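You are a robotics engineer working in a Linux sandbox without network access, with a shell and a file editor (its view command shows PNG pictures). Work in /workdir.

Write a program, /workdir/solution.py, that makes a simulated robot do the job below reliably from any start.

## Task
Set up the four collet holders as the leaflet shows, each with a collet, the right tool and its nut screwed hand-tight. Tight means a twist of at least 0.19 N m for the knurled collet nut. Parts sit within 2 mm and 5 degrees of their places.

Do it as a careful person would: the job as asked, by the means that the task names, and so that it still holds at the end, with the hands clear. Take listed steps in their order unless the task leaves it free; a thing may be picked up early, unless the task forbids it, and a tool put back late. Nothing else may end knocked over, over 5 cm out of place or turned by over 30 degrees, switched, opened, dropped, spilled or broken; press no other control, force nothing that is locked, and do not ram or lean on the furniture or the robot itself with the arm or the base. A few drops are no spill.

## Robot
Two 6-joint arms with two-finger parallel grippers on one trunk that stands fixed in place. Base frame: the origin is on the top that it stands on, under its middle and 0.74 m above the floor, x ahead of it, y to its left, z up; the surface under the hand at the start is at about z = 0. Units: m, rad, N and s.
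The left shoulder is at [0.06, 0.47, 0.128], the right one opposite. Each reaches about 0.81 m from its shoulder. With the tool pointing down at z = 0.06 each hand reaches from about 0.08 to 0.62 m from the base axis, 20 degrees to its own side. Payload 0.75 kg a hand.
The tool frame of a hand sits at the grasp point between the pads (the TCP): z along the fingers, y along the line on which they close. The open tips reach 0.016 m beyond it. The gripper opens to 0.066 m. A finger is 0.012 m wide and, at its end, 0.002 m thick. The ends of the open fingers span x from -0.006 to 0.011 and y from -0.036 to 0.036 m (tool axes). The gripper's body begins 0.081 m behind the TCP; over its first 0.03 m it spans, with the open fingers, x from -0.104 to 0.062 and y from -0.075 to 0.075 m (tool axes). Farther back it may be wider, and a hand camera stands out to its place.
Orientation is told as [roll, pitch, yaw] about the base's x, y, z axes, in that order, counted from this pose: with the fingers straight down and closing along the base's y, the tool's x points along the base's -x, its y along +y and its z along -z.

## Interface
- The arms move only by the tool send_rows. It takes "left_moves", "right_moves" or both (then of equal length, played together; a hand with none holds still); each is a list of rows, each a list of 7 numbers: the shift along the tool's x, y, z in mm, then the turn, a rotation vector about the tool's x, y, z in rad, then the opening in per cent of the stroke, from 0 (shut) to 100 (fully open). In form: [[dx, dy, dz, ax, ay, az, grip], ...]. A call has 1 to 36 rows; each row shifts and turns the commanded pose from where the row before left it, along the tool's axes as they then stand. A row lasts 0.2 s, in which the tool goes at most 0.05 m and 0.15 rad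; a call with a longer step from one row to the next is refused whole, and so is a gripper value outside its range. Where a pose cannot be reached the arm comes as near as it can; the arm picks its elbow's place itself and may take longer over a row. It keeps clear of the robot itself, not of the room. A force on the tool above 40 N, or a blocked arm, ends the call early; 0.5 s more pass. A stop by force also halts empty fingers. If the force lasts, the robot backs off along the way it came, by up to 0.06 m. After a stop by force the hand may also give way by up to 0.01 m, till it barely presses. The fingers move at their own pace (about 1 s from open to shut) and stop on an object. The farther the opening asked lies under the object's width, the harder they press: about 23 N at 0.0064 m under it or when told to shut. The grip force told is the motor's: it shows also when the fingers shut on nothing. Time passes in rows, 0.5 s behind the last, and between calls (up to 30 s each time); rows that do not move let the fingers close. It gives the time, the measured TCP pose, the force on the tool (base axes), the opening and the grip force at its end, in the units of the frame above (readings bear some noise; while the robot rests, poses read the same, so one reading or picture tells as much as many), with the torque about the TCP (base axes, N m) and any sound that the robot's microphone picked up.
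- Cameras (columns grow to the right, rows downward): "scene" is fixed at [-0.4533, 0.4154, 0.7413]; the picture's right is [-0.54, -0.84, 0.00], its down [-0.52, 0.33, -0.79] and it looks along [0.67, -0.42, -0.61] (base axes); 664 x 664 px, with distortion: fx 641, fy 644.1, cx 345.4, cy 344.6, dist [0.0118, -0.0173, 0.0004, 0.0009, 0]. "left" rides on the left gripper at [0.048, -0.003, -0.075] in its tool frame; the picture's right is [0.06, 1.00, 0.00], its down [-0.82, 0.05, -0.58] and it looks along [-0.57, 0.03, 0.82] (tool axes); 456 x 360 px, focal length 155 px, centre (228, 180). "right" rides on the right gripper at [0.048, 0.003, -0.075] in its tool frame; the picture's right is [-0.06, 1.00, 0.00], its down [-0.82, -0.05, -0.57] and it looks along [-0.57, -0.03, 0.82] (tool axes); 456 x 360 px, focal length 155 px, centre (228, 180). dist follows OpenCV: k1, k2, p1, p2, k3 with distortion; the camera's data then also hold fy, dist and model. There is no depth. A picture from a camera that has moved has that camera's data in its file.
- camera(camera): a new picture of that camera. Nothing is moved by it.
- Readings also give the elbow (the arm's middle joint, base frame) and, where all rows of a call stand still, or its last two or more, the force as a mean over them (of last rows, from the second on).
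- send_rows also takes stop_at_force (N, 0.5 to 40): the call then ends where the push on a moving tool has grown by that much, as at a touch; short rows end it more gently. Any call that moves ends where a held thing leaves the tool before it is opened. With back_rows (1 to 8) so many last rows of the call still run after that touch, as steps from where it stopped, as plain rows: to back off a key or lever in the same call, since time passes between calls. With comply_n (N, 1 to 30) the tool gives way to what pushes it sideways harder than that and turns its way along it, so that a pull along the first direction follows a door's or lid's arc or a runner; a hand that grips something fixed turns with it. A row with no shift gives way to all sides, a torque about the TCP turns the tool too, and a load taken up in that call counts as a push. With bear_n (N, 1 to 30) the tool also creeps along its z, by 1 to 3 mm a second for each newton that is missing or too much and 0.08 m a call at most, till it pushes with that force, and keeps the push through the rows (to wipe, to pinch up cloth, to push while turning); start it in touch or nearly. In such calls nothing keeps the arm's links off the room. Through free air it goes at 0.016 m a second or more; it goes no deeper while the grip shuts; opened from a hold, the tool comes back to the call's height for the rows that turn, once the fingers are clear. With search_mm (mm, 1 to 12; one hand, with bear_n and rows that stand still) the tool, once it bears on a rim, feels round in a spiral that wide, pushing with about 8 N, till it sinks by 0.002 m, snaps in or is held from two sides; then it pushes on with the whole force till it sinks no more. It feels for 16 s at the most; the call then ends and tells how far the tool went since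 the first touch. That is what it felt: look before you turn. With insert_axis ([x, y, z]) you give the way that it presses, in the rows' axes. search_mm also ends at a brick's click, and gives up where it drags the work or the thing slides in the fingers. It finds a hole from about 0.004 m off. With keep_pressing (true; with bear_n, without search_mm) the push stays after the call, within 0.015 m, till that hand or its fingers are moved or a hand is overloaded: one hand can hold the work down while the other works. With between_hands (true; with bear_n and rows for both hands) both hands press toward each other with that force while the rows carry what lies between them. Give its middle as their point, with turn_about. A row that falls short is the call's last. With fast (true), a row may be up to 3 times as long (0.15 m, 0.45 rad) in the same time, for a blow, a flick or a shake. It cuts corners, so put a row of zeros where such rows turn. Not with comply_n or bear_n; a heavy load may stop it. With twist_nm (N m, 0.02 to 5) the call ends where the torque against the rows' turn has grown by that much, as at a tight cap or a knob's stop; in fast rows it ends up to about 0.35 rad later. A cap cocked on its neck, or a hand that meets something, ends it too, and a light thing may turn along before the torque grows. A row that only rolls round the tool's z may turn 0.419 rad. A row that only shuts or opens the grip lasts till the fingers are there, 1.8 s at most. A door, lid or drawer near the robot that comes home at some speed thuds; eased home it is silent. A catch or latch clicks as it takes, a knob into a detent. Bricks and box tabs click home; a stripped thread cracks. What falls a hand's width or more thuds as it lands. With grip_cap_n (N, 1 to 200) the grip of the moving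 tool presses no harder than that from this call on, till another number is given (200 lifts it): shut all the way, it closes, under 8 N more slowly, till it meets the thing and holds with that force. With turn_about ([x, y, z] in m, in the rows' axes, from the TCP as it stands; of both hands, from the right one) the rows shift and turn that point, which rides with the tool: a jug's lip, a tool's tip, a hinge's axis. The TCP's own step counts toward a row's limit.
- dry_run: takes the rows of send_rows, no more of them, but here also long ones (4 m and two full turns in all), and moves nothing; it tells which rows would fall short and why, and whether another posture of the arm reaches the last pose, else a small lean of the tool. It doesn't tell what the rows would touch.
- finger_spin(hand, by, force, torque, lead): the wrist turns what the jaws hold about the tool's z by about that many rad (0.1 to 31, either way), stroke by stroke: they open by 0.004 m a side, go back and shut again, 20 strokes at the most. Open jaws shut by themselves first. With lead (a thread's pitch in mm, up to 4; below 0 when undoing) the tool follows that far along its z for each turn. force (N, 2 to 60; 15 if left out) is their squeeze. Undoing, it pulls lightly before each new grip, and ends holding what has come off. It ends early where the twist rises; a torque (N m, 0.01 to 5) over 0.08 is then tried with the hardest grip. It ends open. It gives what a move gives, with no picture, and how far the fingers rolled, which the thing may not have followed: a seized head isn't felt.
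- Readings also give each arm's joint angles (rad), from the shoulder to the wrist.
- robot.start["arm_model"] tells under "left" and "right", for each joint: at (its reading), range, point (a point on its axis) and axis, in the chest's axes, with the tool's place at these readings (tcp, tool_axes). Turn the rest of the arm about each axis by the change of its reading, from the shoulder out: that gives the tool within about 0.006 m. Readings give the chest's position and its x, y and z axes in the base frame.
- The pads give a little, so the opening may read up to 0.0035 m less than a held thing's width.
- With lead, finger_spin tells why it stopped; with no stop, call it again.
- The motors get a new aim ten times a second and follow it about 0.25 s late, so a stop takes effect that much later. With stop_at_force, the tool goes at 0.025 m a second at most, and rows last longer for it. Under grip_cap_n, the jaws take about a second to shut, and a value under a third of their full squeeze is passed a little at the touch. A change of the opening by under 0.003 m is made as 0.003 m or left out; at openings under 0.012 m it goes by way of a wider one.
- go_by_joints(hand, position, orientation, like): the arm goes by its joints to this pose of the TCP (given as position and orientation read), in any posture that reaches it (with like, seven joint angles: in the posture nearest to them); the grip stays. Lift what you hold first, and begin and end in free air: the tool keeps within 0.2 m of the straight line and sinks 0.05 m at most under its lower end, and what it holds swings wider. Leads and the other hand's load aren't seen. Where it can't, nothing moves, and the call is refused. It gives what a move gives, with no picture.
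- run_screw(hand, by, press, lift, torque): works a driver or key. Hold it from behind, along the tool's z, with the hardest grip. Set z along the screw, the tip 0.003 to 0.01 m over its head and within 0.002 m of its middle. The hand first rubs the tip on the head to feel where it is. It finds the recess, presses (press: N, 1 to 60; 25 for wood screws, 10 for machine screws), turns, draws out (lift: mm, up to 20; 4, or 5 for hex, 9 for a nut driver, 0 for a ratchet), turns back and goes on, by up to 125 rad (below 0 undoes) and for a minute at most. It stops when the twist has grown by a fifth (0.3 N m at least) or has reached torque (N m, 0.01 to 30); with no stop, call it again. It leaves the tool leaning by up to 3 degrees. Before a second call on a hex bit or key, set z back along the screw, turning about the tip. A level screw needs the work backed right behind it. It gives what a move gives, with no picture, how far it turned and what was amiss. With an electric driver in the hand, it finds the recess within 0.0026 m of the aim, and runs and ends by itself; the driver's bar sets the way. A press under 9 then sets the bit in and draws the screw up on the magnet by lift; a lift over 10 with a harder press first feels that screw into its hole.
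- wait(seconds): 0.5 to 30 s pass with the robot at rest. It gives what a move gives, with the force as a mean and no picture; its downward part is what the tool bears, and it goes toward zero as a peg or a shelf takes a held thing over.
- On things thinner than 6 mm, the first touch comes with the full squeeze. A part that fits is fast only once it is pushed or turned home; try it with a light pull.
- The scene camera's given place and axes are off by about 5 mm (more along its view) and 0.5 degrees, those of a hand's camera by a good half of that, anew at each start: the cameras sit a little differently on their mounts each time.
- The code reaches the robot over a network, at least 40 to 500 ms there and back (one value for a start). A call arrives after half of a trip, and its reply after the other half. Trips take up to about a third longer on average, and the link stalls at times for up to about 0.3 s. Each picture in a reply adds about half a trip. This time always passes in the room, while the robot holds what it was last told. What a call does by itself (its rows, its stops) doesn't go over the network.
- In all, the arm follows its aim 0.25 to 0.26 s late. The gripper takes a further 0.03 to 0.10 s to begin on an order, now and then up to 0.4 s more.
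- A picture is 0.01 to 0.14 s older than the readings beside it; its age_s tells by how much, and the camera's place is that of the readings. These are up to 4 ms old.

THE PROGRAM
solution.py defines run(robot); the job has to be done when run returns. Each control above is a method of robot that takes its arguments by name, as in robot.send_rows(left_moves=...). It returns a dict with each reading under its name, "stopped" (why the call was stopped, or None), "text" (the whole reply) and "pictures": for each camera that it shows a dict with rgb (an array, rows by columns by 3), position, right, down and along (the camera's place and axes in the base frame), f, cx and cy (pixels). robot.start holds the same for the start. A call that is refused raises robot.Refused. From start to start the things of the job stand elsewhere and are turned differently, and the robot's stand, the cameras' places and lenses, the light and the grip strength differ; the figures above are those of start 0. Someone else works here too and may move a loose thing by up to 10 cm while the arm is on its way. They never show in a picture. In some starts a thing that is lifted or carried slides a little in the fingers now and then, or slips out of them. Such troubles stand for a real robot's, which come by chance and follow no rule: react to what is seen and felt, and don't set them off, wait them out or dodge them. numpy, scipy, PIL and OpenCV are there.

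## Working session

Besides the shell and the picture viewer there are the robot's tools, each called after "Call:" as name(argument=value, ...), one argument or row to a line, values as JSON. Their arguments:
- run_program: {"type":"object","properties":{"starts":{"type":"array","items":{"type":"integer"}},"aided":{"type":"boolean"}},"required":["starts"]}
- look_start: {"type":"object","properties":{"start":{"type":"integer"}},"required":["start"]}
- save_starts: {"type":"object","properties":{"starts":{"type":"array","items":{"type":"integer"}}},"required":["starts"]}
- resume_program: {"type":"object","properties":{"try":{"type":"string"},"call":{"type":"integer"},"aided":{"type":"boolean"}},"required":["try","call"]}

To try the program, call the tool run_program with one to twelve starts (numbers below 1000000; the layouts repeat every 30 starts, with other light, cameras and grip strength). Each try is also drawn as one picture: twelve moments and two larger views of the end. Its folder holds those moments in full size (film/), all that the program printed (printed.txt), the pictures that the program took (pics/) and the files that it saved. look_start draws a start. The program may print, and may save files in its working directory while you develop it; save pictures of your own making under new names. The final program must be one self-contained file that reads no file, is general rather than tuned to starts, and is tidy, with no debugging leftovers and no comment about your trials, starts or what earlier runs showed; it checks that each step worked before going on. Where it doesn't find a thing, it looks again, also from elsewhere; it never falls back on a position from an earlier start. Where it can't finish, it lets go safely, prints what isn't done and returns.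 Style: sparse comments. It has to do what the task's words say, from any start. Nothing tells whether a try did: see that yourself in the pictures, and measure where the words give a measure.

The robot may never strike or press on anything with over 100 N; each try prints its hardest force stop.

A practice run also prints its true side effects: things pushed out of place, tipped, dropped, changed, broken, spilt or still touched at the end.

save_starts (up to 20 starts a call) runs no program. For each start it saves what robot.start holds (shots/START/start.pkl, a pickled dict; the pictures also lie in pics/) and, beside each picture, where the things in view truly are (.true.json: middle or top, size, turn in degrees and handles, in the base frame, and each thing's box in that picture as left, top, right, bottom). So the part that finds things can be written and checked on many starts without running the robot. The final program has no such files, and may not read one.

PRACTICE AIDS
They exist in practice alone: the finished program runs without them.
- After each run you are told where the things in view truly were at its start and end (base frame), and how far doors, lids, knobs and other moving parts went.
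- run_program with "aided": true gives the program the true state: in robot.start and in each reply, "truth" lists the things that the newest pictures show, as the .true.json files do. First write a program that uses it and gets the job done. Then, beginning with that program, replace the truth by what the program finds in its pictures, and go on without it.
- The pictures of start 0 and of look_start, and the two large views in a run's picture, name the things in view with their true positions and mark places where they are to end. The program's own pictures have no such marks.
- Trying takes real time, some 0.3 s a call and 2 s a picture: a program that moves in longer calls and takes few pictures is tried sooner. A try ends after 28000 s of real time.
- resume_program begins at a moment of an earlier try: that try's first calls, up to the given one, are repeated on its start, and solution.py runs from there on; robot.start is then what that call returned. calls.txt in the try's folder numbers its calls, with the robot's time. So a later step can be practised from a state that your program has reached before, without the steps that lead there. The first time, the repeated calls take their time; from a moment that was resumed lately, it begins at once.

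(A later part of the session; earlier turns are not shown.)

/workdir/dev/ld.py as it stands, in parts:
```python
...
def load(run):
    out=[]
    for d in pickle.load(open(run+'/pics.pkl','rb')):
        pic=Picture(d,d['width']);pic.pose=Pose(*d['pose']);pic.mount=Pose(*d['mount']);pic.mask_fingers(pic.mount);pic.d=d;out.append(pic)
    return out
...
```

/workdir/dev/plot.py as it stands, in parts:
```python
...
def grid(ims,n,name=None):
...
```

```bash
cd /workdir && cat dev/x0.py dev/x4.py dev/x5.py dev/x3.py dev/t5.py dev/ld.py dev/t1.py dev/plot.py; ls runs runs/009_start0 | head -60; python3 -c "
import json;d=json.load(open('shots/0/pics/000_scene.true.json'));print(str(d)[:2500])"
```

```text
def boot(robot):
    robot = Spy(robot); C = Calibration()
    L, R = Arm(robot, 'left', C), Arm(robot, 'right', C)
    R.move(Pose([.3, -.42, .27], attitude(0)))
    for A in (L, R):
        s = A.sign
        A.move(Pose([.28, .10*s, .30], attitude(0))); ok = A.find_rack(A.look()); log('rack', ok, C.x[:3])
        rk = C.rack()
        for dx, dy, z, yaw in ((0, .06, .16, -.6), (0.02, .10, .17, .5), (-.02, .2, .22, -1.4)):
            A.move(Pose(rk.out(np.array([dx, dy*s, z])), attitude(yaw*s))); A.sight_rack(A.look())
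        A.move(Pose([.3, .42*s, .27], attitude(0)))
    return robot, C, L, R
def tr(name, near):
    t = min(truths(name), key=lambda t: norm(np.array(t['centre'])-near)); return t
def say(tag, name, near):
    t = tr(name, near); log('TRUTH', tag, name, t['centre'], 'tilt', t['tilt'], 'yaw', t['yaw'], t['foot_top_z'])
def hand_at(point, R, grasp): return Pose(point - R @ np.array(grasp), R)
def fit_top(pic, outline, top, prior):
    def model(x):
        fr = pic.pose.inverse() @ Pose(top + x, np.eye(3)); return outline(fr.inverse().p), fr
    F = Fit(pic, model, prior); trace('top', pic, F); return top + F.x
def pick(A, name, outline, t, depth, R):
    top = level(t['centre'], t['foot_top_z'][1]); g = [.0035, 0, .016-depth]
    A.move(hand_at(level(top, .2), R, g)); A.look(); t = tr(name, top); top = level(t['centre'], t['foot_top_z'][1])
    A.move(hand_at(top + .06*UP, R, g)); top = fit_top(A.look(), outline, top, [.008, .008, .001])
    A.move(hand_at(top + (depth+.008)*UP, R, g)); top = fit_top(A.look(), outline, top, [.002, .002, .002])
    A.move(hand_at(top, R, g), .01); A.settle(hand_at(top, R, g)); log('miss', A.pose.step_to(hand_at(top, R, g))*1000)
    keep(A, A.look(), 'open'); A.grip(0); keep(A, A.look(), 'shut'); say('shut', name, top)
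    held = A.pose.inverse() @ Pose(top, np.eye(3)); held.p[1] = 0
    A.move(Pose(top + .03*UP, np.eye(3)) @ held.inverse(), .01)
    A.move(Pose(level(top, .17), np.eye(3)) @ held.inverse()); keep(A, A.look(), 'lifted'); say('lifted', name, level(top, .16))
    return held
def run(robot):
  try:
    robot = Spy(robot); name = 'knurled collet nut'; near = np.array([.285, .01, .08]); total = 0
    log(tr(name, near))
    def send(rows, **kw):
        r = robot.send_rows(left_moves=rows, **kw); t = tr(name, near)
        log('T', 'q5', r['left_joint angles'][6], 'yaw', r['left_orientation'], 'tq', r['left_wrist_torque'], 'p', r['left_position'], 'F', r['left_ft_force'], 'nut', t['yaw'], t['tilt'], t['foot_top_z'], r['stopped'], [l for l in r['text'].splitlines() if 'sound' in l or 'heard' in l])
        return r
    for stroke in range(4):
        n = 9 if stroke == 0 else 13
        for k in range(n):
            r = send([[0, 0, .095, 0, 0, .4, 0]], twist_nm=.25)
            if r['stopped']: break
        if r['stopped']: break
        send([[0, 0, 0, 0, 0, 0, 78]]); send([[0, 0, 0, 0, 0, -.4, 78]]*13); send([[0, 0, 0, 0, 0, 0, 0]])
    for k in range(14): send([[0, 0, 0, 0, 0, .04, 0]])
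    send([[0, 0, 0, 0, 0, 0, 78]])
  finally: dump()
def run(robot):
    C = Calibration(); A = Arm(robot, 'left', C)
    def probe(p, R):
        goal = Pose(p, R); up = Pose(level(p, .2), R)
        r = robot.dry_run(left_moves=A.rows([Pose([.25, .25, .2], attitude(0)), Pose([.25, .25, .2], R), up, goal]))
        return 'every row is in reach' in r, r
    shown = 0
    for name, c, radii, angs in (('post', np.zeros(3), (.08, .095, .11, .13, .16), (-30, 30, 90, 120)), ('base', np.array([.06, .47, 0]), (.11, .13, .15, .18), (-20, -90, -130))):
        for a in angs:
            for r in radii:
                s = ''
                for yaw in range(-150, 180, 30):
                    ok, rep = probe(level(c + r*heading(a*DEG), .022), attitude(wrap((a+yaw)*DEG))); s += '#' if ok else '.'
                    if not ok and shown < 60:
                        shown += 1
                        if shown % 15 == 1: log(rep['text'][:500])
                log(name, a, r, s)
def run(robot):
  try:
    robot, C, L, R = boot(robot); T = robot.start['truth']; I = np.eye(3)
    H = lambda z: C.rack().out(holder_place(2)) + z*UP
    held = pick(L, 'collet', collet_outline, tr('collet', np.array([.364, .3, 0])), .013, attitude(0))
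    at = lambda z: Pose(H(z), I) @ held.inverse()
    L.move(at(.17)); L.move(at(.118)); p = L.look(); L.sight_rack(p); keep(L, p, 'over'); L.settle(at(.117)); keep(L, L.look(), 'over'); say('over', 'collet', H(.1))
    for z in (.105, .095, .091):
        L.move(at(z), .004); keep(L, L.look(), 'in'); say('in %.3f' % z, 'collet', H(.1))
    L.grip(.04); keep(L, L.look(), 'released'); say('released', 'collet', H(.1))
    L.move(at(.12)); keep(L, L.look(), 'seated'); L.move(at(.17)); keep(L, L.look(), 'seated'); L.opening = .066; L.move(Pose([.3, .42, .27], attitude(0)))
    ctop = tr('collet', H(.08))['foot_top_z'][1]
    name = 'countersink'; t = tr(name, np.zeros(3)); foot = level(t['centre'], .007) + level(C.rack().p - [.2855, .05, 0]); A = R; Rr = attitude(0.3)
    g = [.0035, 0, .016+.042]
    A.move(hand_at(foot+.12*UP, Rr, g)); A.opening = .04; A.move(hand_at(foot+.045*UP, Rr, g)); keep(A, A.look(), 'tool')
    A.move(hand_at(foot, Rr, g), .01); A.settle(hand_at(foot, Rr, g)); keep(A, A.look(), 'tool open'); A.grip(0); keep(A, A.look(), 'tool shut'); say('shut', name, foot)
    held = A.pose.inverse() @ Pose(foot, I); held.p[1] = 0
    A.move(Pose(foot+.03*UP, I) @ held.inverse(), .005); A.move(Pose(level(foot, .11), I) @ held.inverse()); keep(A, A.look(), 'tool lifted'); say('lifted', name, foot)
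    A.move(at(.11)); A.move(at(ctop+.004)); p = A.look(); A.sight_rack(p); keep(A, p, 'tool over'); A.settle(at(ctop+.003)); keep(A, A.look(), 'tool over'); say('over', name, foot)
    for d in (.003, .008, .015, .022, .028):
        A.move(at(ctop-d), .002); keep(A, A.look(), 'tool in'); say('in %.3f' % d, name, foot)
    A.grip(.03); keep(A, A.look(), 'tool released'); say('released', name, foot); say('', 'collet', H(.08))
    A.move(at(ctop+.03)); keep(A, A.look(), 'tool seated'); A.move(at(.13)); keep(A, A.look(), 'tool seated'); A.opening = .066; A.move(Pose([.3, -.42, .27], attitude(0)))
    name = 'knurled collet nut'; A = L
    held = pick(L, name, nut_outline, tr(name, np.array([.202, .113, 0])), .018, attitude(0))
    A.move(Pose(level(A.pose.p, .185), I) @ held.inverse()); A.move(at(.185)); A.move(at(.165)); A.settle(at(.165)); keep(A, A.look(), 'nut over'); say('over', name, H(.16))
    A.move(at(.112), .005); p = A.look(); A.sight_rack(p); keep(A, p, 'nut over'); A.settle(at(.110)); keep(A, A.look(), 'nut over'); say('over', name, H(.1))
    for z in (.104, .100, .096):
        A.move(at(z), .002); keep(A, A.look(), 'nut in'); say('in %.3f' % z, name, H(.1))
  finally: dump()
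import sys,pickle,glob,time; sys.path.insert(0,'dev')
from p2 import *
from plot import grid
np.set_printoptions(suppress=True,precision=3,linewidth=200)
import json
def truth(n):
    T={}
    for f in glob.glob(f'shots/{n%30}/pics/*.true.json'):
        d=json.load(open(f))
        for t in (d if isinstance(d,list) else d['things']): T[(t['name'],tuple(np.round(t['centre'],2)))]=t
    return list(T.values())
for run in sorted(glob.glob('runs/006*')):
    n=int(run.split('start')[1])
    if n==66: continue
    C,out=pickle.load(open(run+'/cal.pkl','rb'));pics=[o[1] for o in out];T=truth(n)
    t0=time.time();lf=guess_leaflet(pics);t1=time.time();bl=guess_blocks(pics);t2=time.time()
    s=''
    for t in T:
        if t['name']=='leaflet':
            F=standing(*t['centre'][:2],(t['yaw']+90)*DEG)@standing(-.0965,0);s+=' leaf %s'%(None if lf is None else F.into(lf.p)[:2]*1000)+' %.0f'%((bearing(lf.R[:,0])-bearing(F.R[:,0]))/DEG)
        if 'block' in t['name']:
            b=min(bl,key=lambda b:norm(b.p-t['centre']));s+=' blk %s %.0f'%((b.p-t['centre'])[:2]*1000,(bearing(b.R[:,0])/DEG-t['yaw']+45)%90-45)
    print(n,s,'%.1f %.1f'%(t1-t0,t2-t1))
    for kind,z in ((COLLET,.036),(NUT,.022)):
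        S=[(p,v,k) for k,pic in enumerate(pics) for p,v in spots(pic,kind,z)];tt=[t for t in T if t['name']==('collet' if kind is COLLET else 'knurled collet nut')]
        used=set();s=''
        for t in tt:
            near=[i for i,(p,v,k) in enumerate(S) if norm((p-t['centre'])[:2])<.02];used|=set(near);s+=' %d/%.2f'%(len(near),max([S[i][1] for i in near]+[0]))
        rest=[S[i] for i in range(len(S)) if i not in used];lab=[]
        for p,v,k in rest:
            if (abs(C.rack().into(p)[:2])<[.05,.19]).all() or (lf is not None and lf.into(p)[0]>-.01 and abs(lf.into(p)[1])<.22): continue
            t=min(T,key=lambda t:norm((p-t['centre'])[:2]));d=norm((p-t['centre'])[:2])
            lab.append('%s:%.2f'%(t['name'][-6:] if d<.06 else '(%.2f,%.2f)'%tuple(p[:2]),v))
        print('   ',kind.name,s,'| false',' '.join(l for l in lab if not(kind is COLLET and 'nut' in l)))
import sys,pickle,glob,time; sys.path.insert(0,'/workdir/dev')
from p3 import *
from t1 import show
from plot import grid
def load(run):
    out=[]
    for d in pickle.load(open(run+'/pics.pkl','rb')):
        pic=Picture(d,d['width']);pic.pose=Pose(*d['pose']);pic.mount=Pose(*d['mount']);pic.mask_fingers(pic.mount);pic.d=d;out.append(pic)
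    return out
def crop(pic,c,r=45,f=4,gamma=.8):
    im=np.clip(pic.d['rgb'][...,::-1],0,255);im=(255*(im/255)**gamma).astype(np.uint8)
    return cv2.warpAffine(im,np.float32([[f,0,(r-c[0])*f],[0,f,(r-c[1])*f]]),(2*r*f,2*r*f),flags=cv2.INTER_CUBIC)
import sys,pickle,glob; sys.path.insert(0,'dev')
import p1
from p1 import *
from plot import grid
np.set_printoptions(suppress=True,precision=2,linewidth=200)
def show(pic,outs,f=2,box=None):
    im=cv2.resize(np.clip(pic.colour*[200,160,115],0,255)[...,::-1].astype(np.uint8)*1,None,fx=f,fy=f,interpolation=cv2.INTER_CUBIC)
    im[cv2.resize(pic.free,None,fx=f,fy=f)<.5]//=np.uint8([1,2,2])
    for o,fr in outs:
        uv,n=pic.trace(o,fr)
        for (a,b),k,m in zip(uv,o[:,6],n):
            if k>0 and abs(a)<2000 and abs(b)<2000:
                c=(int(((a+.5)*f-.5)*16),int(((b+.5)*f-.5)*16));cv2.circle(im,c,14,(0,0,255),-1,cv2.LINE_AA,4)
    return im if box is None else im[box[1]*f:box[3]*f,box[0]*f:box[2]*f]
if __name__=='__main__':
    D=[]
    for n in range(0,40,3):
        s=pickle.load(open(f'shots/{n}/start.pkl','rb'))
        for side in ('left','right'):
            d=s['pictures'][side];D.append((n,side,Picture(d,s[side+'_gripper_width']),read_pose(s,side).inverse()@given_pose(d)))
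    for e in pickle.load(open('runs/003_start0/log.pkl','rb')):
        if e['r'].get('pictures'):
            d=e['r']['pictures']['left'];D.append((0,'left',Picture(d,e['last']['left_gripper_width']),read_pose(e['last'],'left').inverse()@given_pose(d)))
    free=[(0,0),(1,0),(3,1),(4,0),(4,1)]
    p1.FINGER[4]=[.02,.03,-.026]
    for it in range(8):
        H=np.eye(5)*1e3;b=np.zeros(5);X=[]
        for n,side,pic,mount in D:
            F=Fit(pic,lambda x:(finger_outline(pic.width),mount.moved(x).inverse()),[.002]*3+[.003]*3,noise=.5);X.append(np.r_[F.x[:3]*1000,F.score])
            o,fr=F.model(F.x);uv,nn=pic.trace(o,fr);d,c=pic.edges(uv,nn,o[:,7],2.5 if it<4 else 1);J=[]
            for k in free:
                p1.FINGER[k]+=1e-5;J.append(((pic.trace(*F.model(F.x))[0]-uv)*nn).sum(1)*1e5);p1.FINGER[k]-=1e-5
            J=np.array(J).T;c=c*(1 if pic.width>.06 else 10)
            H+=J.T@(J*c[:,None]);b+=J.T@(c*d)
        for k,v in zip(free,np.linalg.solve(H,b)): p1.FINGER[k]+=v
        print((p1.FINGER*1000).ravel(),np.mean(X,0),np.std(X,0))
    print(np.array(X).T)
    ims=[]
    for n,side,pic,mount in D[:3]+D[-4:-1]:
        F=Fit(pic,lambda x:(finger_outline(pic.width),mount.moved(x).inverse()),[.002]*3+[.003]*3,noise=.5);pic.mask_fingers(mount.moved(F.x))
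        ims.append(show(pic,[F.model(F.x)],2,(0,120,456,300)))
    grid(ims,2,'v/a.png')
import numpy as np, cv2
COL=[(200,0,0),(0,0,220),(0,150,0),(0,140,255),(160,0,160),(120,120,0),(0,0,0),(128,128,128)]
def panel(series,title='',w=600,h=300,lines=True):
    im=np.full((h,w,3),255,np.uint8)
    S=[(np.arange(len(s)),np.array(s,float)) if not isinstance(s,tuple) else (np.array(s[0],float),np.array(s[1],float)) for s in series]
    X=np.concatenate([s[0] for s in S]);Y=np.concatenate([s[1] for s in S])
    x0,x1,y0,y1=np.nanmin(X),np.nanmax(X)+1e-9,np.nanmin(Y),np.nanmax(Y)+1e-9
    f=lambda x,y:(int(50+(x-x0)/(x1-x0)*(w-60)),int(h-20-(y-y0)/(y1-y0)*(h-40)))
    for y in np.linspace(y0,y1,5):
        cv2.line(im,f(x0,y),f(x1,y),(225,225,225));cv2.putText(im,'%.3g'%y,(2,f(x0,y)[1]+4),0,.4,(0,0,0))
    for x in np.linspace(x0,x1,5): cv2.putText(im,'%.3g'%x,(f(x,y0)[0]-15,h-4),0,.4,(0,0,0))
    if y0<0<y1: cv2.line(im,f(x0,0),f(x1,0),(150,150,150))
    for i,(x,y) in enumerate(S):
        P=[f(a,b) for a,b in zip(x,y) if np.isfinite(b)]
        for p in P: cv2.circle(im,p,2,COL[i%8],-1)
        if lines: cv2.polylines(im,[np.array(P)],False,COL[i%8],1)
    cv2.putText(im,title,(60,14),0,.5,(0,0,0));return im
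def grid(ims,n,name=None):
    ims=list(ims)
    H=max(i.shape[0] for i in ims);W=max(i.shape[1] for i in ims)
    ims=[cv2.copyMakeBorder(i if i.ndim==3 else cv2.cvtColor(i,cv2.COLOR_GRAY2BGR),0,H-i.shape[0],0,W-i.shape[1],0) for i in ims]
    while len(ims)%n: ims.append(ims[0]*0)
    g=np.vstack([np.hstack(ims[i:i+n]) for i in range(0,len(ims),n)])
    if name: cv2.imwrite(name,g)
    return g
runs:
003_start0
004_start0
005_start0
005_start13
006_start61
006_start62
006_start63
006_start64
006_start66
006_start67
006_start68
006_start70
006_start71
006_start78
006_start84
006_start86
007_start0
008_start0
008_start31
009_start0
010_start0
011_start0
012_start0

runs/009_start0:
calls.txt
f003.jpg
f005.jpg
f007.jpg
f009.jpg
f012.jpg
f014.jpg
f016.jpg
f018.jpg
f023.jpg
f025.jpg
f040.jpg
f077.jpg
f104.jpg
f106.jpg
f127.jpg
film
film.png
log.txt
pics
pics.pkl
printed.txt
solution.py
{'time_s': 0.0, 'things': [{'name': 'collet', 'centre': [0.176, 0.364, 0.027], 'size': [0.025, 0.025, 0.034], 'yaw': -101.0, 'tilt': 0, 'foot_top_z': [0.01, 0.044], 'box': [115, 495, 136, 520]}, {'name': 'spot drill', 'centre': [0.307, -0.229, 0.043], 'size': [0.012, 0.012, 0.072], 'yaw': -71.0, 'tilt': 0, 'foot_top_z': [0.007, 0.079], 'box': [414, 301, 422, 324]}, {'name': 'collet', 'centre': [0.121, 0.234, 0.017], 'size': [0.025, 0.025, 0.034], 'yaw': -143.0, 'tilt': 0, 'foot_top_z': [0.0, 0.034], 'box': [222, 487, 241, 514]}, {'name': 'twist drill', 'centre': [0.274, -0.297, 0.05], 'size': [0.012, 0.012, 0.085], 'yaw': -31.0, 'tilt': 0, 'foot_top_z': [0.007, 0.092], 'box': [454, 292, 464, 321]}, {'name': 'collet', 'centre': [0.364, 0.3, 0.017], 'size': [0.025, 0.025, 0.034], 'yaw': -99.0, 'tilt': 0, 'foot_top_z': [0.0, 0.034], 'box': [122, 402, 140, 426]}, {'name': 'countersink', 'centre':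 [0.325, -0.28, 0.044], 'size': [0.016, 0.016, 0.073], 'yaw': 9.0, 'tilt': 0, 'foot_top_z': [0.007, 0.08], 'box': [429, 288, 439, 311]}, {'name': 'collet', 'centre': [0.219, 0.301, 0.027], 'size': [0.025, 0.025, 0.034], 'yaw': -50.0, 'tilt': 0, 'foot_top_z': [0.01, 0.044], 'box': [151, 457, 170, 479]}, {'name': 'reamer', 'centre': [0.256, -0.246, 0.048], 'size': [0.012, 0.012, 0.081], 'yaw': 49.0, 'tilt': 0, 'foot_top_z': [0.007, 0.088], 'box': [438, 305, 447, 335]}, {'name': 'knurled collet nut', 'centre': [0.202, 0.113, 0.012], 'size': [0.042, 0.042, 0.024], 'yaw': 52.0, 'tilt': 0, 'foot_top_z': [0.0, 0.024], 'box': [269, 420, 296, 448]}, {'name': 'knurled collet nut', 'centre': [0.12, 0.163, 0.012], 'size': [0.042, 0.042, 0.024], 'yaw': 42.0, 'tilt': 0, 'foot_top_z': [0.0, 0.024], 'box': [263, 466, 293, 499]}, {'name': 'knurled collet nut', 'centre': [0.192, -0.033, 0.012], 'size': [0.042, 0.042, 0.024], 'yaw': -76.0, 'tilt': 0, 'foot_top_z': [0.0, 0.024], 'box': [351, 390, 377, 417]}, {'name': 'knurled collet nut', 'centre': [0.093, -0.075, 0.012], 'size': [0.042, 0.042, 0.024], 'yaw': -138.0, 'tilt': 0, 'foot_top_z': [0.0, 0.024], 'box': [407, 416, 428, 438]}, {'name': 'collet block', 'centre': [0.197, 0.333, 0.01], 'size': [0.1, 0.1, 0.02], 'yaw': -101.0, 'tilt': 0, 'foot_top_z': [0.0, 0.02], 'box': [106, 458, 189, 540]}, {'name': 'tool block', 'centre': [0.29, -0.263, 0.016], 'size': [0.1, 0.1, 0.032], 'yaw': -71.0, 'tilt': 0, 'foot_top_z': [0.0, 0.032], 'box': [399, 299, 473, 356]}, {'name': 'leaflet', 'centre': [0.536, 0.043, 0.133], 'size': [0.42, 0.193, 0.26
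```

View /workdir/start0/pics/000_scene.png

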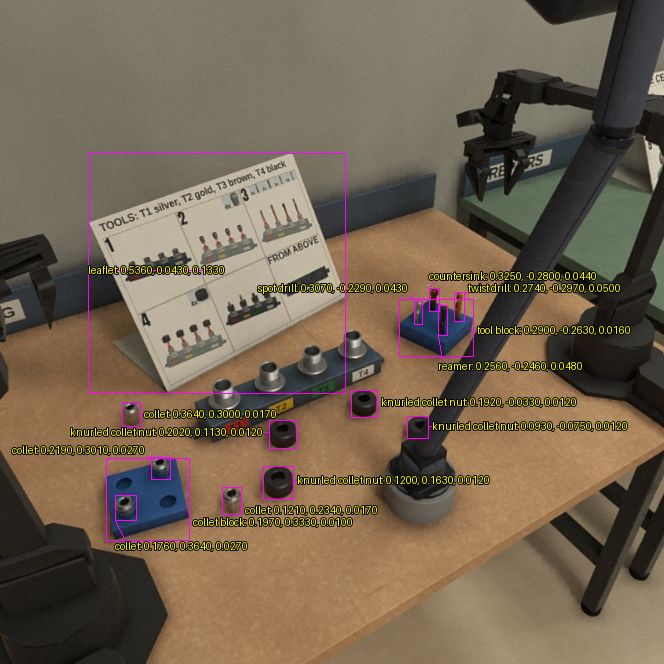

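```bash
cd /workdir && cat > dev/lay.py <<'E'
import json,glob,numpy as np
def truth(n):
    T={}
    for f in glob.glob(f'/workdir/shots/{n%30}/pics/*.true.json'):
        d=json.load(open(f))
        for t in d['things']: T[(t['name'],tuple(np.round(t['centre'],2)))]=t
    return list(T.values())
if __name__=='__main__':
  print(set(t['name'] for n in range(30) for t in truth(n)))
  for n in range(30):
    T=truth(n);g=lambda k:' '.join('%d,%d'%tuple(np.round(np.array(t['centre'][:2])*100))+('b' if t['foot_top_z'][0]>.005 and k=='collet' else '') for t in T if t['name']==k)
    lf=[t for t in T if t['name']=='leaflet'][0]
    print(n,'R',g([t['name'] for t in T if 'rack' in t['name']][0]),'| L',g('leaflet'),lf['yaw'],'| C',g('collet'),'| N',g('knurled collet nut'),'| T',g('tool block'))
E
python3 dev/lay.py; python3 - <<'E'
import sys;sys.path.insert(0,'/workdir/dev')
import pickle,cv2,numpy as np
from plot import grid
D=pickle.load(open('/workdir/runs/009_start0/pics.pkl','rb'))
print([(i,d['tag']) for i,d in enumerate(D)])
ims=[]
for i,d in enumerate(D):
    im=cv2.resize(d['rgb'][70:230,138:318,::-1],None,fx=1.25,fy=1.25,interpolation=cv2.INTER_CUBIC).copy();cv2.putText(im,'%d %s'%(i,d['tag']),(2,12),0,.45,(0,0,255));ims.append(im)
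grid(ims,7,'/workdir/v/a.png')
E
```

```text
{'collet', 'knurled collet nut', 'countersink', 'leaflet', 'spot drill', 'twist drill', 'reamer', 'collet block', 'tool block'}
[(0, 'open'), (1, 'shut'), (2, 'lifted'), (3, 'over'), (4, 'over'), (5, 'in'), (6, 'in'), (7, 'in'), (8, 'released'), (9, 'seated'), (10, 'seated'), (11, 'tool'), (12, 'tool open'), (13, 'tool shut'), (14, 'tool lifted'), (15, 'tool over'), (16, 'tool over'), (17, 'tool in'), (18, 'tool in'), (19, 'tool in'), (20, 'tool in'), (21, 'tool in'), (22, 'tool released'), (23, 'tool seated'), (24, 'tool seated'), (25, 'open'), (26, 'shut'), (27, 'lifted'), (28, 'nut over'), (29, 'nut over'), (30, 'nut over'), (31, 'nut in'), (32, 'nut in'), (33, 'nut in')]Traceback (most recent call last):
  File "/workdir/dev/lay.py", line 13, in <module>
    print(n,'R',g([t['name'] for t in T if 'rack' in t['name']][0]),'| L',g('leaflet'),lf['yaw'],'| C',g('collet'),'| N',g('knurled collet nut'),'| T',g('tool block'))
                  ~~~~~~~~~~~~~~~~~~~~~~~~~~~~~~~~~~~~~~~~~~~~~^^^
IndexError: list index out of range
```

View /workdir/v/a.png

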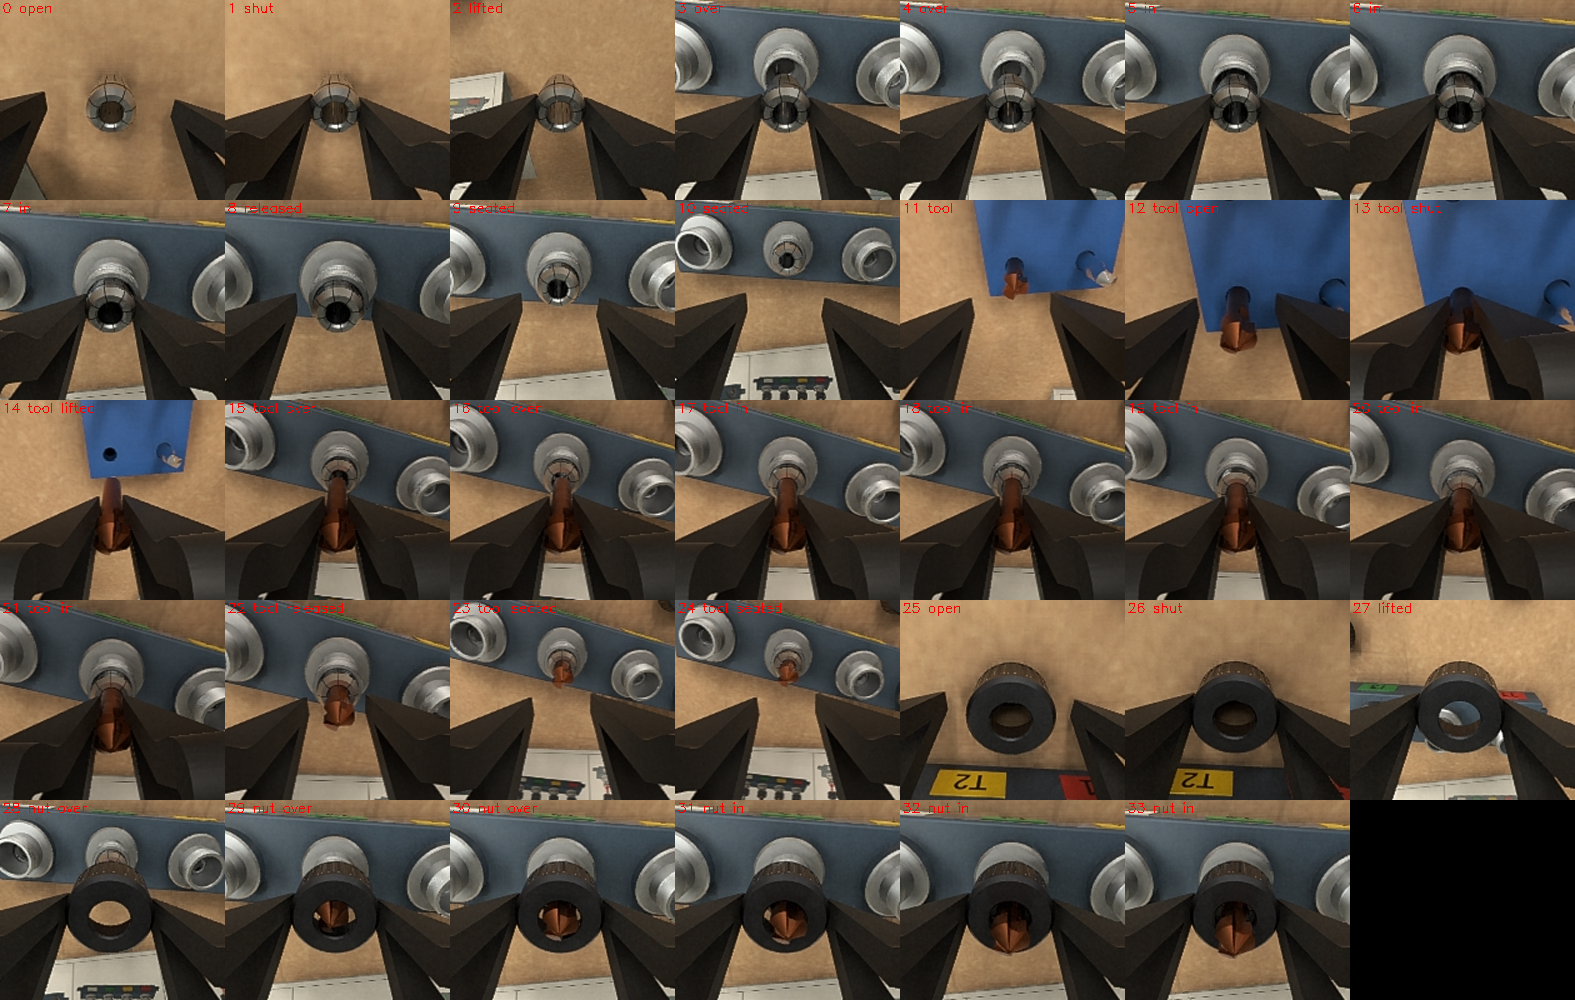

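```bash
cd /workdir && sed -i "s/print(n,'R',g(\[t\['name'\] for t in T if 'rack' in t\['name'\]\]\[0\]),'| L'/print(n,'L'/" dev/lay.py && python3 dev/lay.py; python3 - <<'E'
import pickle,numpy as np
s=pickle.load(open('/workdir/shots/0/start.pkl','rb'))
print(s.keys()); m=s['arm_model']['left']; print(np.round(m['range'],2), np.round(m['point'],3), np.round(m['axis'],2))
E
grep -n "rack" -i dev/an*.py dev/t3.py | head
```

```text
{'tool block', 'countersink', 'reamer', 'collet block', 'knurled collet nut', 'collet', 'spot drill', 'leaflet', 'twist drill'}
0 L 54,4 -78.0 | C 18,36b 12,23 36,30 22,30b | N 20,11 12,16 19,-3 9,-8 | T 29,-26
1 L 49,-10 -100.0 | C 14,32b 28,24 19,19 26,17 | N 15,8 6,10 16,-4 -3,-10 | T 16,-27
dict_keys(['stopped', 'text', 'time_s', 'left_position', 'left_orientation', 'left_ft_force', 'left_wrist_torque', 'left_gripper_width', 'left_grasp_force', 'left_joint angles', 'left_elbow', 'right_position', 'right_orientation', 'right_ft_force', 'right_wrist_torque', 'right_gripper_width', 'right_grasp_force', 'right_joint angles', 'right_elbow', 'chest position', 'chest axes', 'pictures', 'arm_model'])
[[-3.05  3.05]
 [-1.82  1.22]
 [ 0.    0.  ]
 [ 0.03  3.11]
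 [-3.05  3.05]
 [-1.83  2.2 ]
 [-3.05  3.05]] [[ 0.06   0.47  -0.048]
 [ 0.06   0.47   0.   ]
 [ 0.06   0.47   0.   ]
 [ 0.054  0.471  0.306]
 [ 0.25   0.431  0.312]
 [ 0.348  0.411  0.316]
 [ 0.347  0.411  0.211]] [[ 0.    0.   -1.  ]
 [ 0.2   0.98  0.  ]
 [ 0.    0.    0.  ]
 [ 0.2   0.98  0.  ]
 [-0.98  0.2  -0.03]
 [ 0.2   0.98 -0.  ]
 [ 0.01 -0.    1.  ]]
dev/an4.py:4:n=int(sys.argv[1]);rack=np.array(eval(sys.argv[2]))
dev/an4.py:10:    P,T,w,K=model(rack,DIM,v.p,truth);X.append(coarse(v,P,T,w,np.zeros(6)))
dev/an4.py:11:X=np.array(X);keys=[k for k in DIM if k!='pitch']+['pitch'];g=np.r_[rack,[DIM[k] for k in keys]]
dev/t3.py:27:                c,yaw=guess_rack(pic)
dev/t3.py:30:                C.update(S@H,S@np.r_[level(c)-C.rack().p,0,0,yaw-C.x[2]],np.diag([.008,.008,2.5*DEG])**2);H=now()
dev/t3.py:31:            rack=C.rack();cam=pic.pose
dev/t3.py:33:                fr=cam.inverse()@rack.moved(x);return rack_outline(fr.inverse().p),fr
dev/t3.py:43:    if verbose: print('rack',C.x[:2]*1000,C.x[2]/DEG)Traceback (most recent call last):
  File "/workdir/dev/lay.py", line 12, in <module>
    lf=[t for t in T if t['name']=='leaflet'][0]
       ~~~~~~~~~~~~~~~~~~~~~~~~~~~~~~~~~~~~~~^^^
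IndexError: list index out of range
```

```bash
cd /workdir && ls shots/2/pics shots/2; python3 - <<'E'
import sys;sys.path.insert(0,'dev')
from lay import *
for n in range(30):
    T=truth(n);g=lambda k:' '.join('%d,%d'%tuple(np.round(np.array(t['centre'][:2])*100))+('b' if t['foot_top_z'][0]>.005 and k=='collet' else '') for t in T if t['name']==k)
    lf=[t['yaw'] for t in T if t['name']=='leaflet']
    print(n,'L',g('leaflet'),lf,'| C',g('collet'),'| N',g('knurled collet nut'),'| T',g('tool block'))
E
```

```text
shots/2:
pics
start.pkl

shots/2/pics:
000_left.json
000_left.png
000_left.true.json
000_right.json
000_right.png
000_right.true.json
000_scene.json
000_scene.png
000_scene.true.json
0 L 54,4 [-78.0] | C 18,36b 12,23 36,30 22,30b | N 20,11 12,16 19,-3 9,-8 | T 29,-26
1 L 49,-10 [-100.0] | C 14,32b 28,24 19,19 26,17 | N 15,8 6,10 16,-4 -3,-10 | T 16,-27
2 L  [] | C 32,36b 18,28 37,40b 40,35b | N 18,13 7,14 16,4 11,-4 | T 27,-22
3 L 55,4 [-101.0] | C 26,24b 24,19 16,27 32,20b | N 14,10 18,-4 14,-11 17,-21 | T 32,-36
4 L 51,3 [-100.0] | C 27,35 14,20 34,38 43,29 | N 14,13 20,11 11,5 7,-8 | T 14,-22
5 L 52,12 [-83.0] | C 22,31b 24,20 36,36 28,25b | N 15,18 17,3 21,-8 9,-6 | T 26,-29
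6 L 46,-10 [-102.0] | C 11,28b -6,16 34,19 16,23b | N -2,9 10,3 2,-11 5,-20 | T 22,-28
7 L 61,4 [-96.0] | C 36,27 17,17b 42,17 45,9 | N 20,8 20,1 20,-7 24,-21 | T 40,-32
8 L 59,-2 [-96.0] | C 24,36 29,19 43,26 24,20 | N 19,10 19,0 19,-14 39,-22 | T 34,-33
9 L 58,-1 [-79.0] | C 15,34 18,25 20,43 40,13 | N 23,16 17,7 19,-1 23,-17 | T 25,-32
10 L 54,-20 [-104.0] | C 10,11 13,3 45,11 33,15b | N 24,4 16,-5 21,-16 26,-25 | T 31,-40
11 L 63,2 [-99.0] | C 38,28b 22,9 43,30b 45,25b | N 25,2 16,-4 26,-8 17,-16 | T 35,-34
12 L 58,-9 [-83.0] | C 22,26b 20,14 39,22 28,20b | N 8,8 15,0 16,-7 17,-20 | T 30,-32
13 L 62,10 [-104.0] | C 19,30b 36,18 40,34 44,10 | N 23,15 18,1 23,-8 14,-14 | T 22,-27
14 L 58,3 [-87.0] | C 38,19b 10,4 29,16 40,11b | N 24,4 23,-4 12,-10 14,-26 | T 40,-35
15 L 56,-2 [-80.0] | C 25,24b 16,8 30,22b 28,17b | N 22,0 25,-8 13,-6 24,-17 | T 31,-42
16 L 58,-1 [-85.0] | C 15,34b 25,16 31,36 19,28b | N 25,9 19,13 16,4 19,-7 | T 38,-25
17 L 47,-10 [-92.0] | C 20,29b 19,12 42,23 32,21 | N 11,4 18,0 16,-9 12,-17 | T 18,-31
18 L 48,5 [-91.0] | C 31,33 19,32 34,23 | N 20,10 7,-8 20,0 15,-8 | T 14,-27
19 L 47,-3 [-101.0] | C 24,31b 5,15 46,24 29,25b | N 11,5 20,12 14,-4 1,-10 | T 26,-27
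20 L 58,3 [-111.0] | C 22,26 15,5 38,30 38,12 | N 21,2 18,-6 25,-10 14,-15 | T 22,-29
21 L 60,-23 [-96.0] | C 18,10 23,12 44,12 35,11b | N 22,2 21,-5 19,-12 24,-24 | T 22,-34
22 L 52,-4 [-91.0] | C 25,22b 8,14 30,21b 29,16b | N 14,7 14,-6 14,-14 9,-28 | T 31,-38
23 L 62,14 [-88.0] | C 22,32 20,23 39,35b 42,31b | N 19,18 24,5 26,-8 13,-8 | T 19,-18
24 L 55,-8 [-89.0] | C 10,32 27,18b 43,21 39,18 | N 20,8 12,5 10,-6 13,-18 | T 27,-32
25 L 49,4 [-83.0] | C 17,29 28,17 29,26 33,16 | N 18,5 19,-13 9,-14 15,-24 | T 34,-37
26 L 45,-16 [-87.0] | C 34,27b 33,22b 22,18 38,21b | N 10,11 21,11 13,-11 20,-16 | T 23,-33
27 L 57,-6 [-90.0] | C 17,31b 38,21 44,26 24,27b | N 12,9 21,7 20,-3 18,-16 | T 22,-30
28 L 53,-2 [-99.0] | C 28,34b 30,18 45,30 29,27b | N 22,16 24,9 24,-10 11,-9 | T 42,-31
29 L 55,7 [-73.0] | C 8,33 13,14 18,42 36,23b | N 22,22 17,6 20,0 13,-16 | T 36,-25
```

```bash
cd /workdir && cat runs/006_start61/solution.py | tail -40; python3 - <<'E'
import pickle,numpy as np
P=[[*s['left_position'],*s['left_orientation'],*s['right_position'],*s['right_orientation']] for n in range(40) for s in [pickle.load(open(f'/workdir/shots/{n}/start.pkl','rb'))]]
np.set_printoptions(precision=2,suppress=True,linewidth=200);print(np.min(P,0),np.max(P,0),sep='\n')
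E
tail -60 runs/009_start0/log.txt | cut -c1-170 | head -30; grep '^T' runs/012_start0/log.txt | tail -24 | cut -c1-200
```

```text
        s.r, s.side = robot, side
        s.last = robot.start
        s.p, s.R = s.read(); s.g = min(100, s.last[side+'_gripper_width']/0.066*100)
    def read(s):
        return np.array(s.last[s.side+'_position']), rot(s.last[s.side+'_orientation'])
    def rows(s, p, R, g, step=0.04, turn=0.13):
        dr = Rot.from_matrix(s.R.T @ R).as_rotvec()
        n = max(1, int(np.ceil(max(np.linalg.norm(p-s.p)/step, np.linalg.norm(dr)/turn))))
        out = []; Rk = s.R
        for k in range(n):
            out.append([*map(float, Rk.T @ (p-s.p)/n*1000), *map(float, dr/n), float(g)])
            Rk = Rk @ Rot.from_rotvec(dr/n).as_matrix()
        return out
    def go(s, p=None, R=None, g=None, step=0.04, hold=0, tag='', **kw):
        p = s.p if p is None else np.array(p, float); R = s.R if R is None else R; g = s.g if g is None else g
        rows = s.rows(p, R, g, step) + [[0,0,0,0,0,0,float(g)]]*hold
        s.last = s.r.send_rows(**{s.side+'_moves': rows}, **kw)
        s.p, s.R, s.g = p, R, g
        s.note(tag)
        return s.last
    def note(s, tag=''):
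        q, Q = s.read(); l = s.last
        print(tag, s.side, 't', l['time_s'], 'cmd', s.p.round(4), 'err mm', ((q-s.p)*1000).round(1), 'deg', np.degrees(Rot.from_matrix(Q@s.R.T).as_rotvec()).round(2), 'F', l[s.side+'_ft_force'], 'T', l[s.side+'_wrist_torque'], 'w', l[s.side+'_gripper_width'], l[s.side+'_grasp_force'], l['stopped'], list(l.get('pictures', {})))
        LOG.append(dict(tag=tag, side=s.side, cmd=(s.p, s.R), r=l))
    def look(s, tag='', cam=None):
        r = s.r.camera(camera=cam or s.side)
        LOG.append(dict(tag=tag, side=s.side, cmd=(s.p, s.R), r=r, last=s.last))
        return r
def dump(): pickle.dump(LOG, open('log.pkl', 'wb'))
def run(robot):
    import builtins
    builtins.print = lambda *a, **k: None
    L, R = Arm(robot, 'left'), Arm(robot, 'right')
    R.go([0.3,-0.42,0.27]); 
    for A, s in ((L, 1), (R, -1)):
        poses = [(0.32,0.13,0.24,0,0,0),(0.30,0.07,0.16,0,0,-.5),(0.30,0.14,0.15,0,0,.5),(0.17,0.12,0.24,0,0,0),(0.22,0.16,0.25,0,0,-1.57),(0.24,0.33,0.25,0,0,-1.57)]
        for x,y,z,a,b,c in poses:
            A.go([x,s*y,z], rot([a*s,b,c*s]), hold=1); A.look()
        A.go([0.3,s*0.42,0.27], rot([0,0,0]))
    dump()
[ 0.25  0.03  0.24  0.    0.01 -0.01  0.27 -0.47  0.2  -0.02  0.01 -0.  ]
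[ 0.38  0.44  0.37  0.02  0.01  0.    0.4  -0.01  0.3   0.    0.01  0.01]
  #75 send_rows r 8  t 103.3 p [282.6  16.8 155.1] F [-5.3, -12.8, -3.7] w 0.0116 23.5  {"right joints allow a turn about the tool's z of": [2.094, -3.84]}
  #76 send_rows r 1  t 104.5 p [286.5  15.6 144.8] F [6.5, 15.3, 0.9] w 0.0116 23.1  {"right joints allow a turn about the tool's z of": [2.094, -3.84]}
  fit rack pic 77 score 0.69 seen 332 x [ 0.08  0.3   0.15  1.44 -2.88  0.36] sd [0.19 0.12 0.21 2.3  3.14 1.18]
  #78 send_rows r 1  t 106.5 p [284.4  16.5 145.5] F [4.8, 13.0, -1.2] w 0.0116 22.9  {"right joints allow a turn about the tool's z of": [2.094, -3.84]}
  #79 send_rows r 1  t 107.6 p [284.1  16.3 149.8] F [5.4, 12.5, 0.0] w 0.0116 23.0  {"right joints allow a turn about the tool's z of": [2.094, -3.84]}
  #80 send_rows r 1  t 108.6 p [282.8  15.1 149. ] F [-1.6, -3.0, 0.1] w 0.0116 23.0  {"right joints allow a turn about the tool's z of": [2.094, -3.84]}
  #81 send_rows r 1  t 109.8 p [284.4  16.5 148.8] F [-5.0, -13.0, -3.7] w 0.0116 23.2  {"right joints allow a turn about the tool's z of": [2.094, -3.84]}
  #82 send_rows r 1  t 110.8 p [284.4  16.5 145.6] F [6.7, 14.7, 2.3] w 0.0116 22.8  {"right joints allow a turn about the tool's z of": [2.094, -3.84]}
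TRUTH over countersink [0.286, 0.011, 0.128] tilt 1 yaw 8.0 [0.091, 0.164]
  #84 send_rows r 3  t 112.8 p [283.4  15.5 139.1] F [7.7, 16.9, 0.8] w 0.0116 23.4  {"right joints allow a turn about the tool's z of": [2.094, -3.84]}
TRUTH in 0.003 countersink [0.285, 0.01, 0.121] tilt 1 yaw 9.0 [0.085, 0.158]
  #86 send_rows r 2  t 114.5 p [283.3  16.2 138. ] F [4.0, 10.2, 1.1] w 0.0116 23.1  {"right joints allow a turn about the tool's z of": [2.094, -3.84]}
TRUTH in 0.008 countersink [0.285, 0.01, 0.12] tilt 1 yaw 9.0 [0.083, 0.157]
  #88 send_rows r 5  t 116.8 p [283.2  16.3 128.5] F [6.1, 15.2, 1.6] w 0.0116 23.1  {"right joints allow a turn about the tool's z of": [2.094, -3.84]}
TRUTH in 0.015 countersink [0.285, 0.01, 0.11] tilt 1 yaw 9.0 [0.074, 0.147]
  #90 send_rows r 9  t 120.0 p [283.7  15.5 120.4] F [2.7, 7.6, 2.1] w 0.0116 22.3  {"right joints allow a turn about the tool's z of": [2.094, -3.84]}
TRUTH in 0.022 countersink [0.285, 0.01, 0.102] tilt 1 yaw 8.0 [0.066, 0.139]
  #92 send_rows r 3  t 121.8 p [283.7  16.4 119.5] F [0.5, 3.4, 2.5] w 0.0116 22.9  {"right joints allow a turn about the tool's z of": [2.094, -3.84]}
TRUTH in 0.028 countersink [0.285, 0.01, 0.101] tilt 1 yaw 8.0 [0.065, 0.138]
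  #94 send_rows r 1  t 123.6 p [285.   15.8 119.2] F [-0.6, -1.1, 0.5] w 0.0296 0.0  {"right joints allow a turn about the tool's z of": [2.094, -3.84]}
TRUTH released countersink [0.285, 0.01, 0.084] tilt 0 yaw 9.0 [0.047, 0.12]
TRUTH  collet [0.285, 0.01, 0.072] tilt 0 yaw -100.0 [0.055, 0.089]
  #96 send_rows r 2  t 125.4 p [284.3  15.9 176.6] F [-6.2, -12.8, -3.4] w 0.0296 0.0  {"right joints allow a turn about the tool's z of": [2.094, -3.84]}
  #98 send_rows r 1  t 126.9 p [282.9  15.9 185. ] F [-6.6, -13.6, -5.1] w 0.0296 0.1  {"right joints allow a turn about the tool's z of": [2.094, -3.84]}
  #100 send_rows r 12  t 130.6 p [ 301.8 -419.   275.9] F [4.3, 1.7, 2.0] w 0.0656 0.1  {"right joints allow a turn about the tool's z of": [2.793, -3.142]}
  #101 send_rows l 9  t 133.3 p [212.9 109.4 188.8] F [-2.0, 7.0, -3.2] w 0.0656 0.0  {"left joints allow a turn about the tool's z of": [4.189, -1.745]}
  #103 send_rows l 3  t 135.2 p [216.9 107.2  82.9] F [-0.2, -1.4, 3.6] w 0.0656 0.1  {"left joints allow a turn about the tool's z of": [4.189, -1.745]}
  fit top pic 104 score 0.80 seen 65 x [-7.59 -1.65  0.55] sd [0.27 0.16 0.69]
  #105 send_rows l 1  t 136.9 p [207.  105.9  46.4] F [-0.3, -1.4, 3.6] w 0.0656 0.2  {"left joints allow a turn about the tool's z of": [4.189, -1.745]}
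  fit top pic 106 score 0.82 seen 68 x [-0.21  0.25 -0.29] sd [0.28 0.14 0.55]
```

View /workdir/shots/2/pics/000_scene.png

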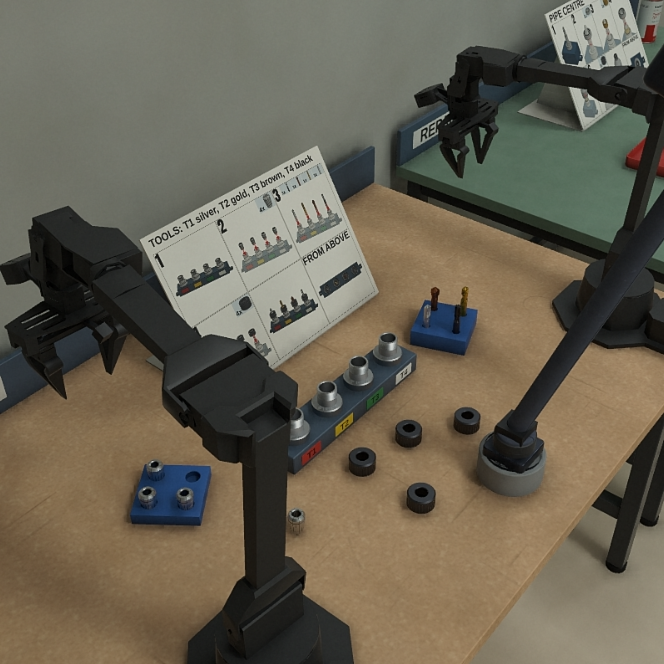

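```bash
cd /workdir && for r in 010 011 012; do echo $r; grep -h '^T' runs/${r}_start0/log.txt runs/${r}_start0/printed.txt | tail -22 | sed 's/yaw \[[^]]*\]//' | cut -c1-150; done | tail -30
```

```text
TRUTH spun knurled collet nut [0.285, 0.01, 0.083] tilt 0 yaw 66.0 [0.071, 0.095]
TRUTH spun knurled collet nut [0.285, 0.01, 0.082] tilt 0 yaw -119.0 [0.07, 0.094]
TRUTH spun knurled collet nut [0.285, 0.01, 0.082] tilt 0 yaw -119.0 [0.07, 0.094]
TRUTH spun knurled collet nut [0.285, 0.01, 0.082] tilt 0 yaw -119.0 [0.07, 0.094]
TRUTH spun knurled collet nut [0.285, 0.01, 0.082] tilt 0 yaw -119.0 [0.07, 0.094]
TRUTH spun knurled collet nut [0.285, 0.01, 0.082] tilt 0 yaw -119.0 [0.07, 0.094]
011
T q5 -1.285  tq [0.04, 0.09, 0.06] p [0.2863, 0.0041, 0.0841] F [-1.3, 2.3, 2.0] nut 93.0 0 [0.068, 0.092] None []
T q5 -1.669  tq [-0.24, 0.0, 0.13] p [0.2863, 0.004, 0.084] F [-1.0, 1.4, -0.1] nut 70.0 0 [0.068, 0.092] None []
T q5 -2.042  tq [0.22, 0.11, 0.42] p [0.2867, 0.0041, 0.0838] F [2.4, -7.9, 5.9] nut 51.0 0 [0.068, 0.092] None []
T q5 -2.433  tq [0.24, 0.01, 0.55] p [0.2925, 0.0011, 0.0842] F [4.4, -9.2, -0.4] nut 51.0 0 [0.068, 0.092] None []
T q5 -2.489  tq [-0.23, -0.17, 0.0] p [0.2885, 0.0039, 0.0841] F [-1.1, 2.8, -0.9] nut 51.0 0 [0.068, 0.092] None []
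T q5 2.7  tq [-0.21, -0.14, -0.05] p [0.2882, 0.0043, 0.0831] F [-2.2, 3.7, -0.8] nut 51.0 0 [0.068, 0.092] None []
T q5 2.707  tq [-0.07, 0.1, -0.01] p [0.2861, 0.0033, 0.0833] F [-1.5, 2.0, 0.3] nut 51.0 0 [0.068, 0.092] None []
T q5 2.705  tq [0.28, 0.24, 0.35] p [0.2861, 0.0034, 0.0833] F [1.4, -4.1, 3.8] nut 51.0 0 [0.068, 0.092] None []
T q5 2.677  tq [0.3, 0.19, 0.39] p [0.2862, 0.0029, 0.0832] F [2.6, -8.2, 6.4] nut 51.0 0 [0.068, 0.092] None []
T q5 2.641  tq [-0.06, -0.05, 0.52] p [0.2861, 0.003, 0.0832] F [-3.1, 1.4, 0.2] nut 51.0 0 [0.068, 0.092] None []
T q5 2.602  tq [0.01, -0.03, 0.52] p [0.286, 0.0027, 0.0832] F [-3.3, 1.9, 0.2] nut 51.0 0 [0.068, 0.092] None []
T q5 2.564  tq [0.1, -0.07, 0.56] p [0.2859, 0.0017, 0.0832] F [-2.3, 0.6, -0.8] nut 51.0 0 [0.068, 0.092] None []
T q5 2.498  tq [0.2, 0.1, 0.28] p [0.2853, 0.0006, 0.0833] F [-0.5, -3.3, -0.4] nut 51.0 0 [0.068, 0.092] None []
T q5 2.47  tq [-0.01, 0.26, 0.37] p [0.2848, 0.0001, 0.0833] F [0.6, -5.4, -0.5] nut 51.0 0 [0.068, 0.092] None []
T q5 2.426  tq [-0.01, 0.21, 0.39] p [0.2844, -0.0005, 0.0835] F [-0.6, -3.8, -0.1] nut 51.0 0 [0.068, 0.092] None []
T q5 2.391  tq [0.16, 0.3, 0.4] p [0.2839, -0.0012, 0.0835] F [3.1, -12.5, 2.0] nut 51.0 0 [0.068, 0.092] None []
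T q5 2.361  tq [-0.09, -0.06, 0.5] p [0.2832, -0.0017, 0.0834] F [-0.5, -4.6, -0.8] nut 51.0 0 [0.068, 0.092] None []
T q5 2.327  tq [0.05, 0.01, 0.56] p [0.2829, -0.0022, 0.0834] F [1.4, -11.0, 0.0] nut 51.0 0 [0.068, 0.092] None []
T q5 2.295  tq [-0.05, 0.14, 0.69] p [0.2829, -0.0029, 0.0834] F [0.0, -5.7, 0.1] nut 51.0 0 [0.068, 0.092] None []
T q5 2.222  tq [-0.27, 0.12, 0.29] p [0.2816, -0.004, 0.0833] F [1.0, -7.2, -0.4] nut 51.0 0 [0.068, 0.092] None []
T q5 2.204  tq [-0.26, 0.09, 0.5] p [0.2812, -0.0042, 0.0833] F [-0.8, -5.3, -0.3] nut 51.0 0 [0.068, 0.092] None []
T q5 2.149  tq [-0.28, 0.0, 0.01] p [0.2881, 0.0033, 0.0836] F [0.2, -0.3, -0.1] nut 51.0 0 [0.068, 0.092] None []
012
```

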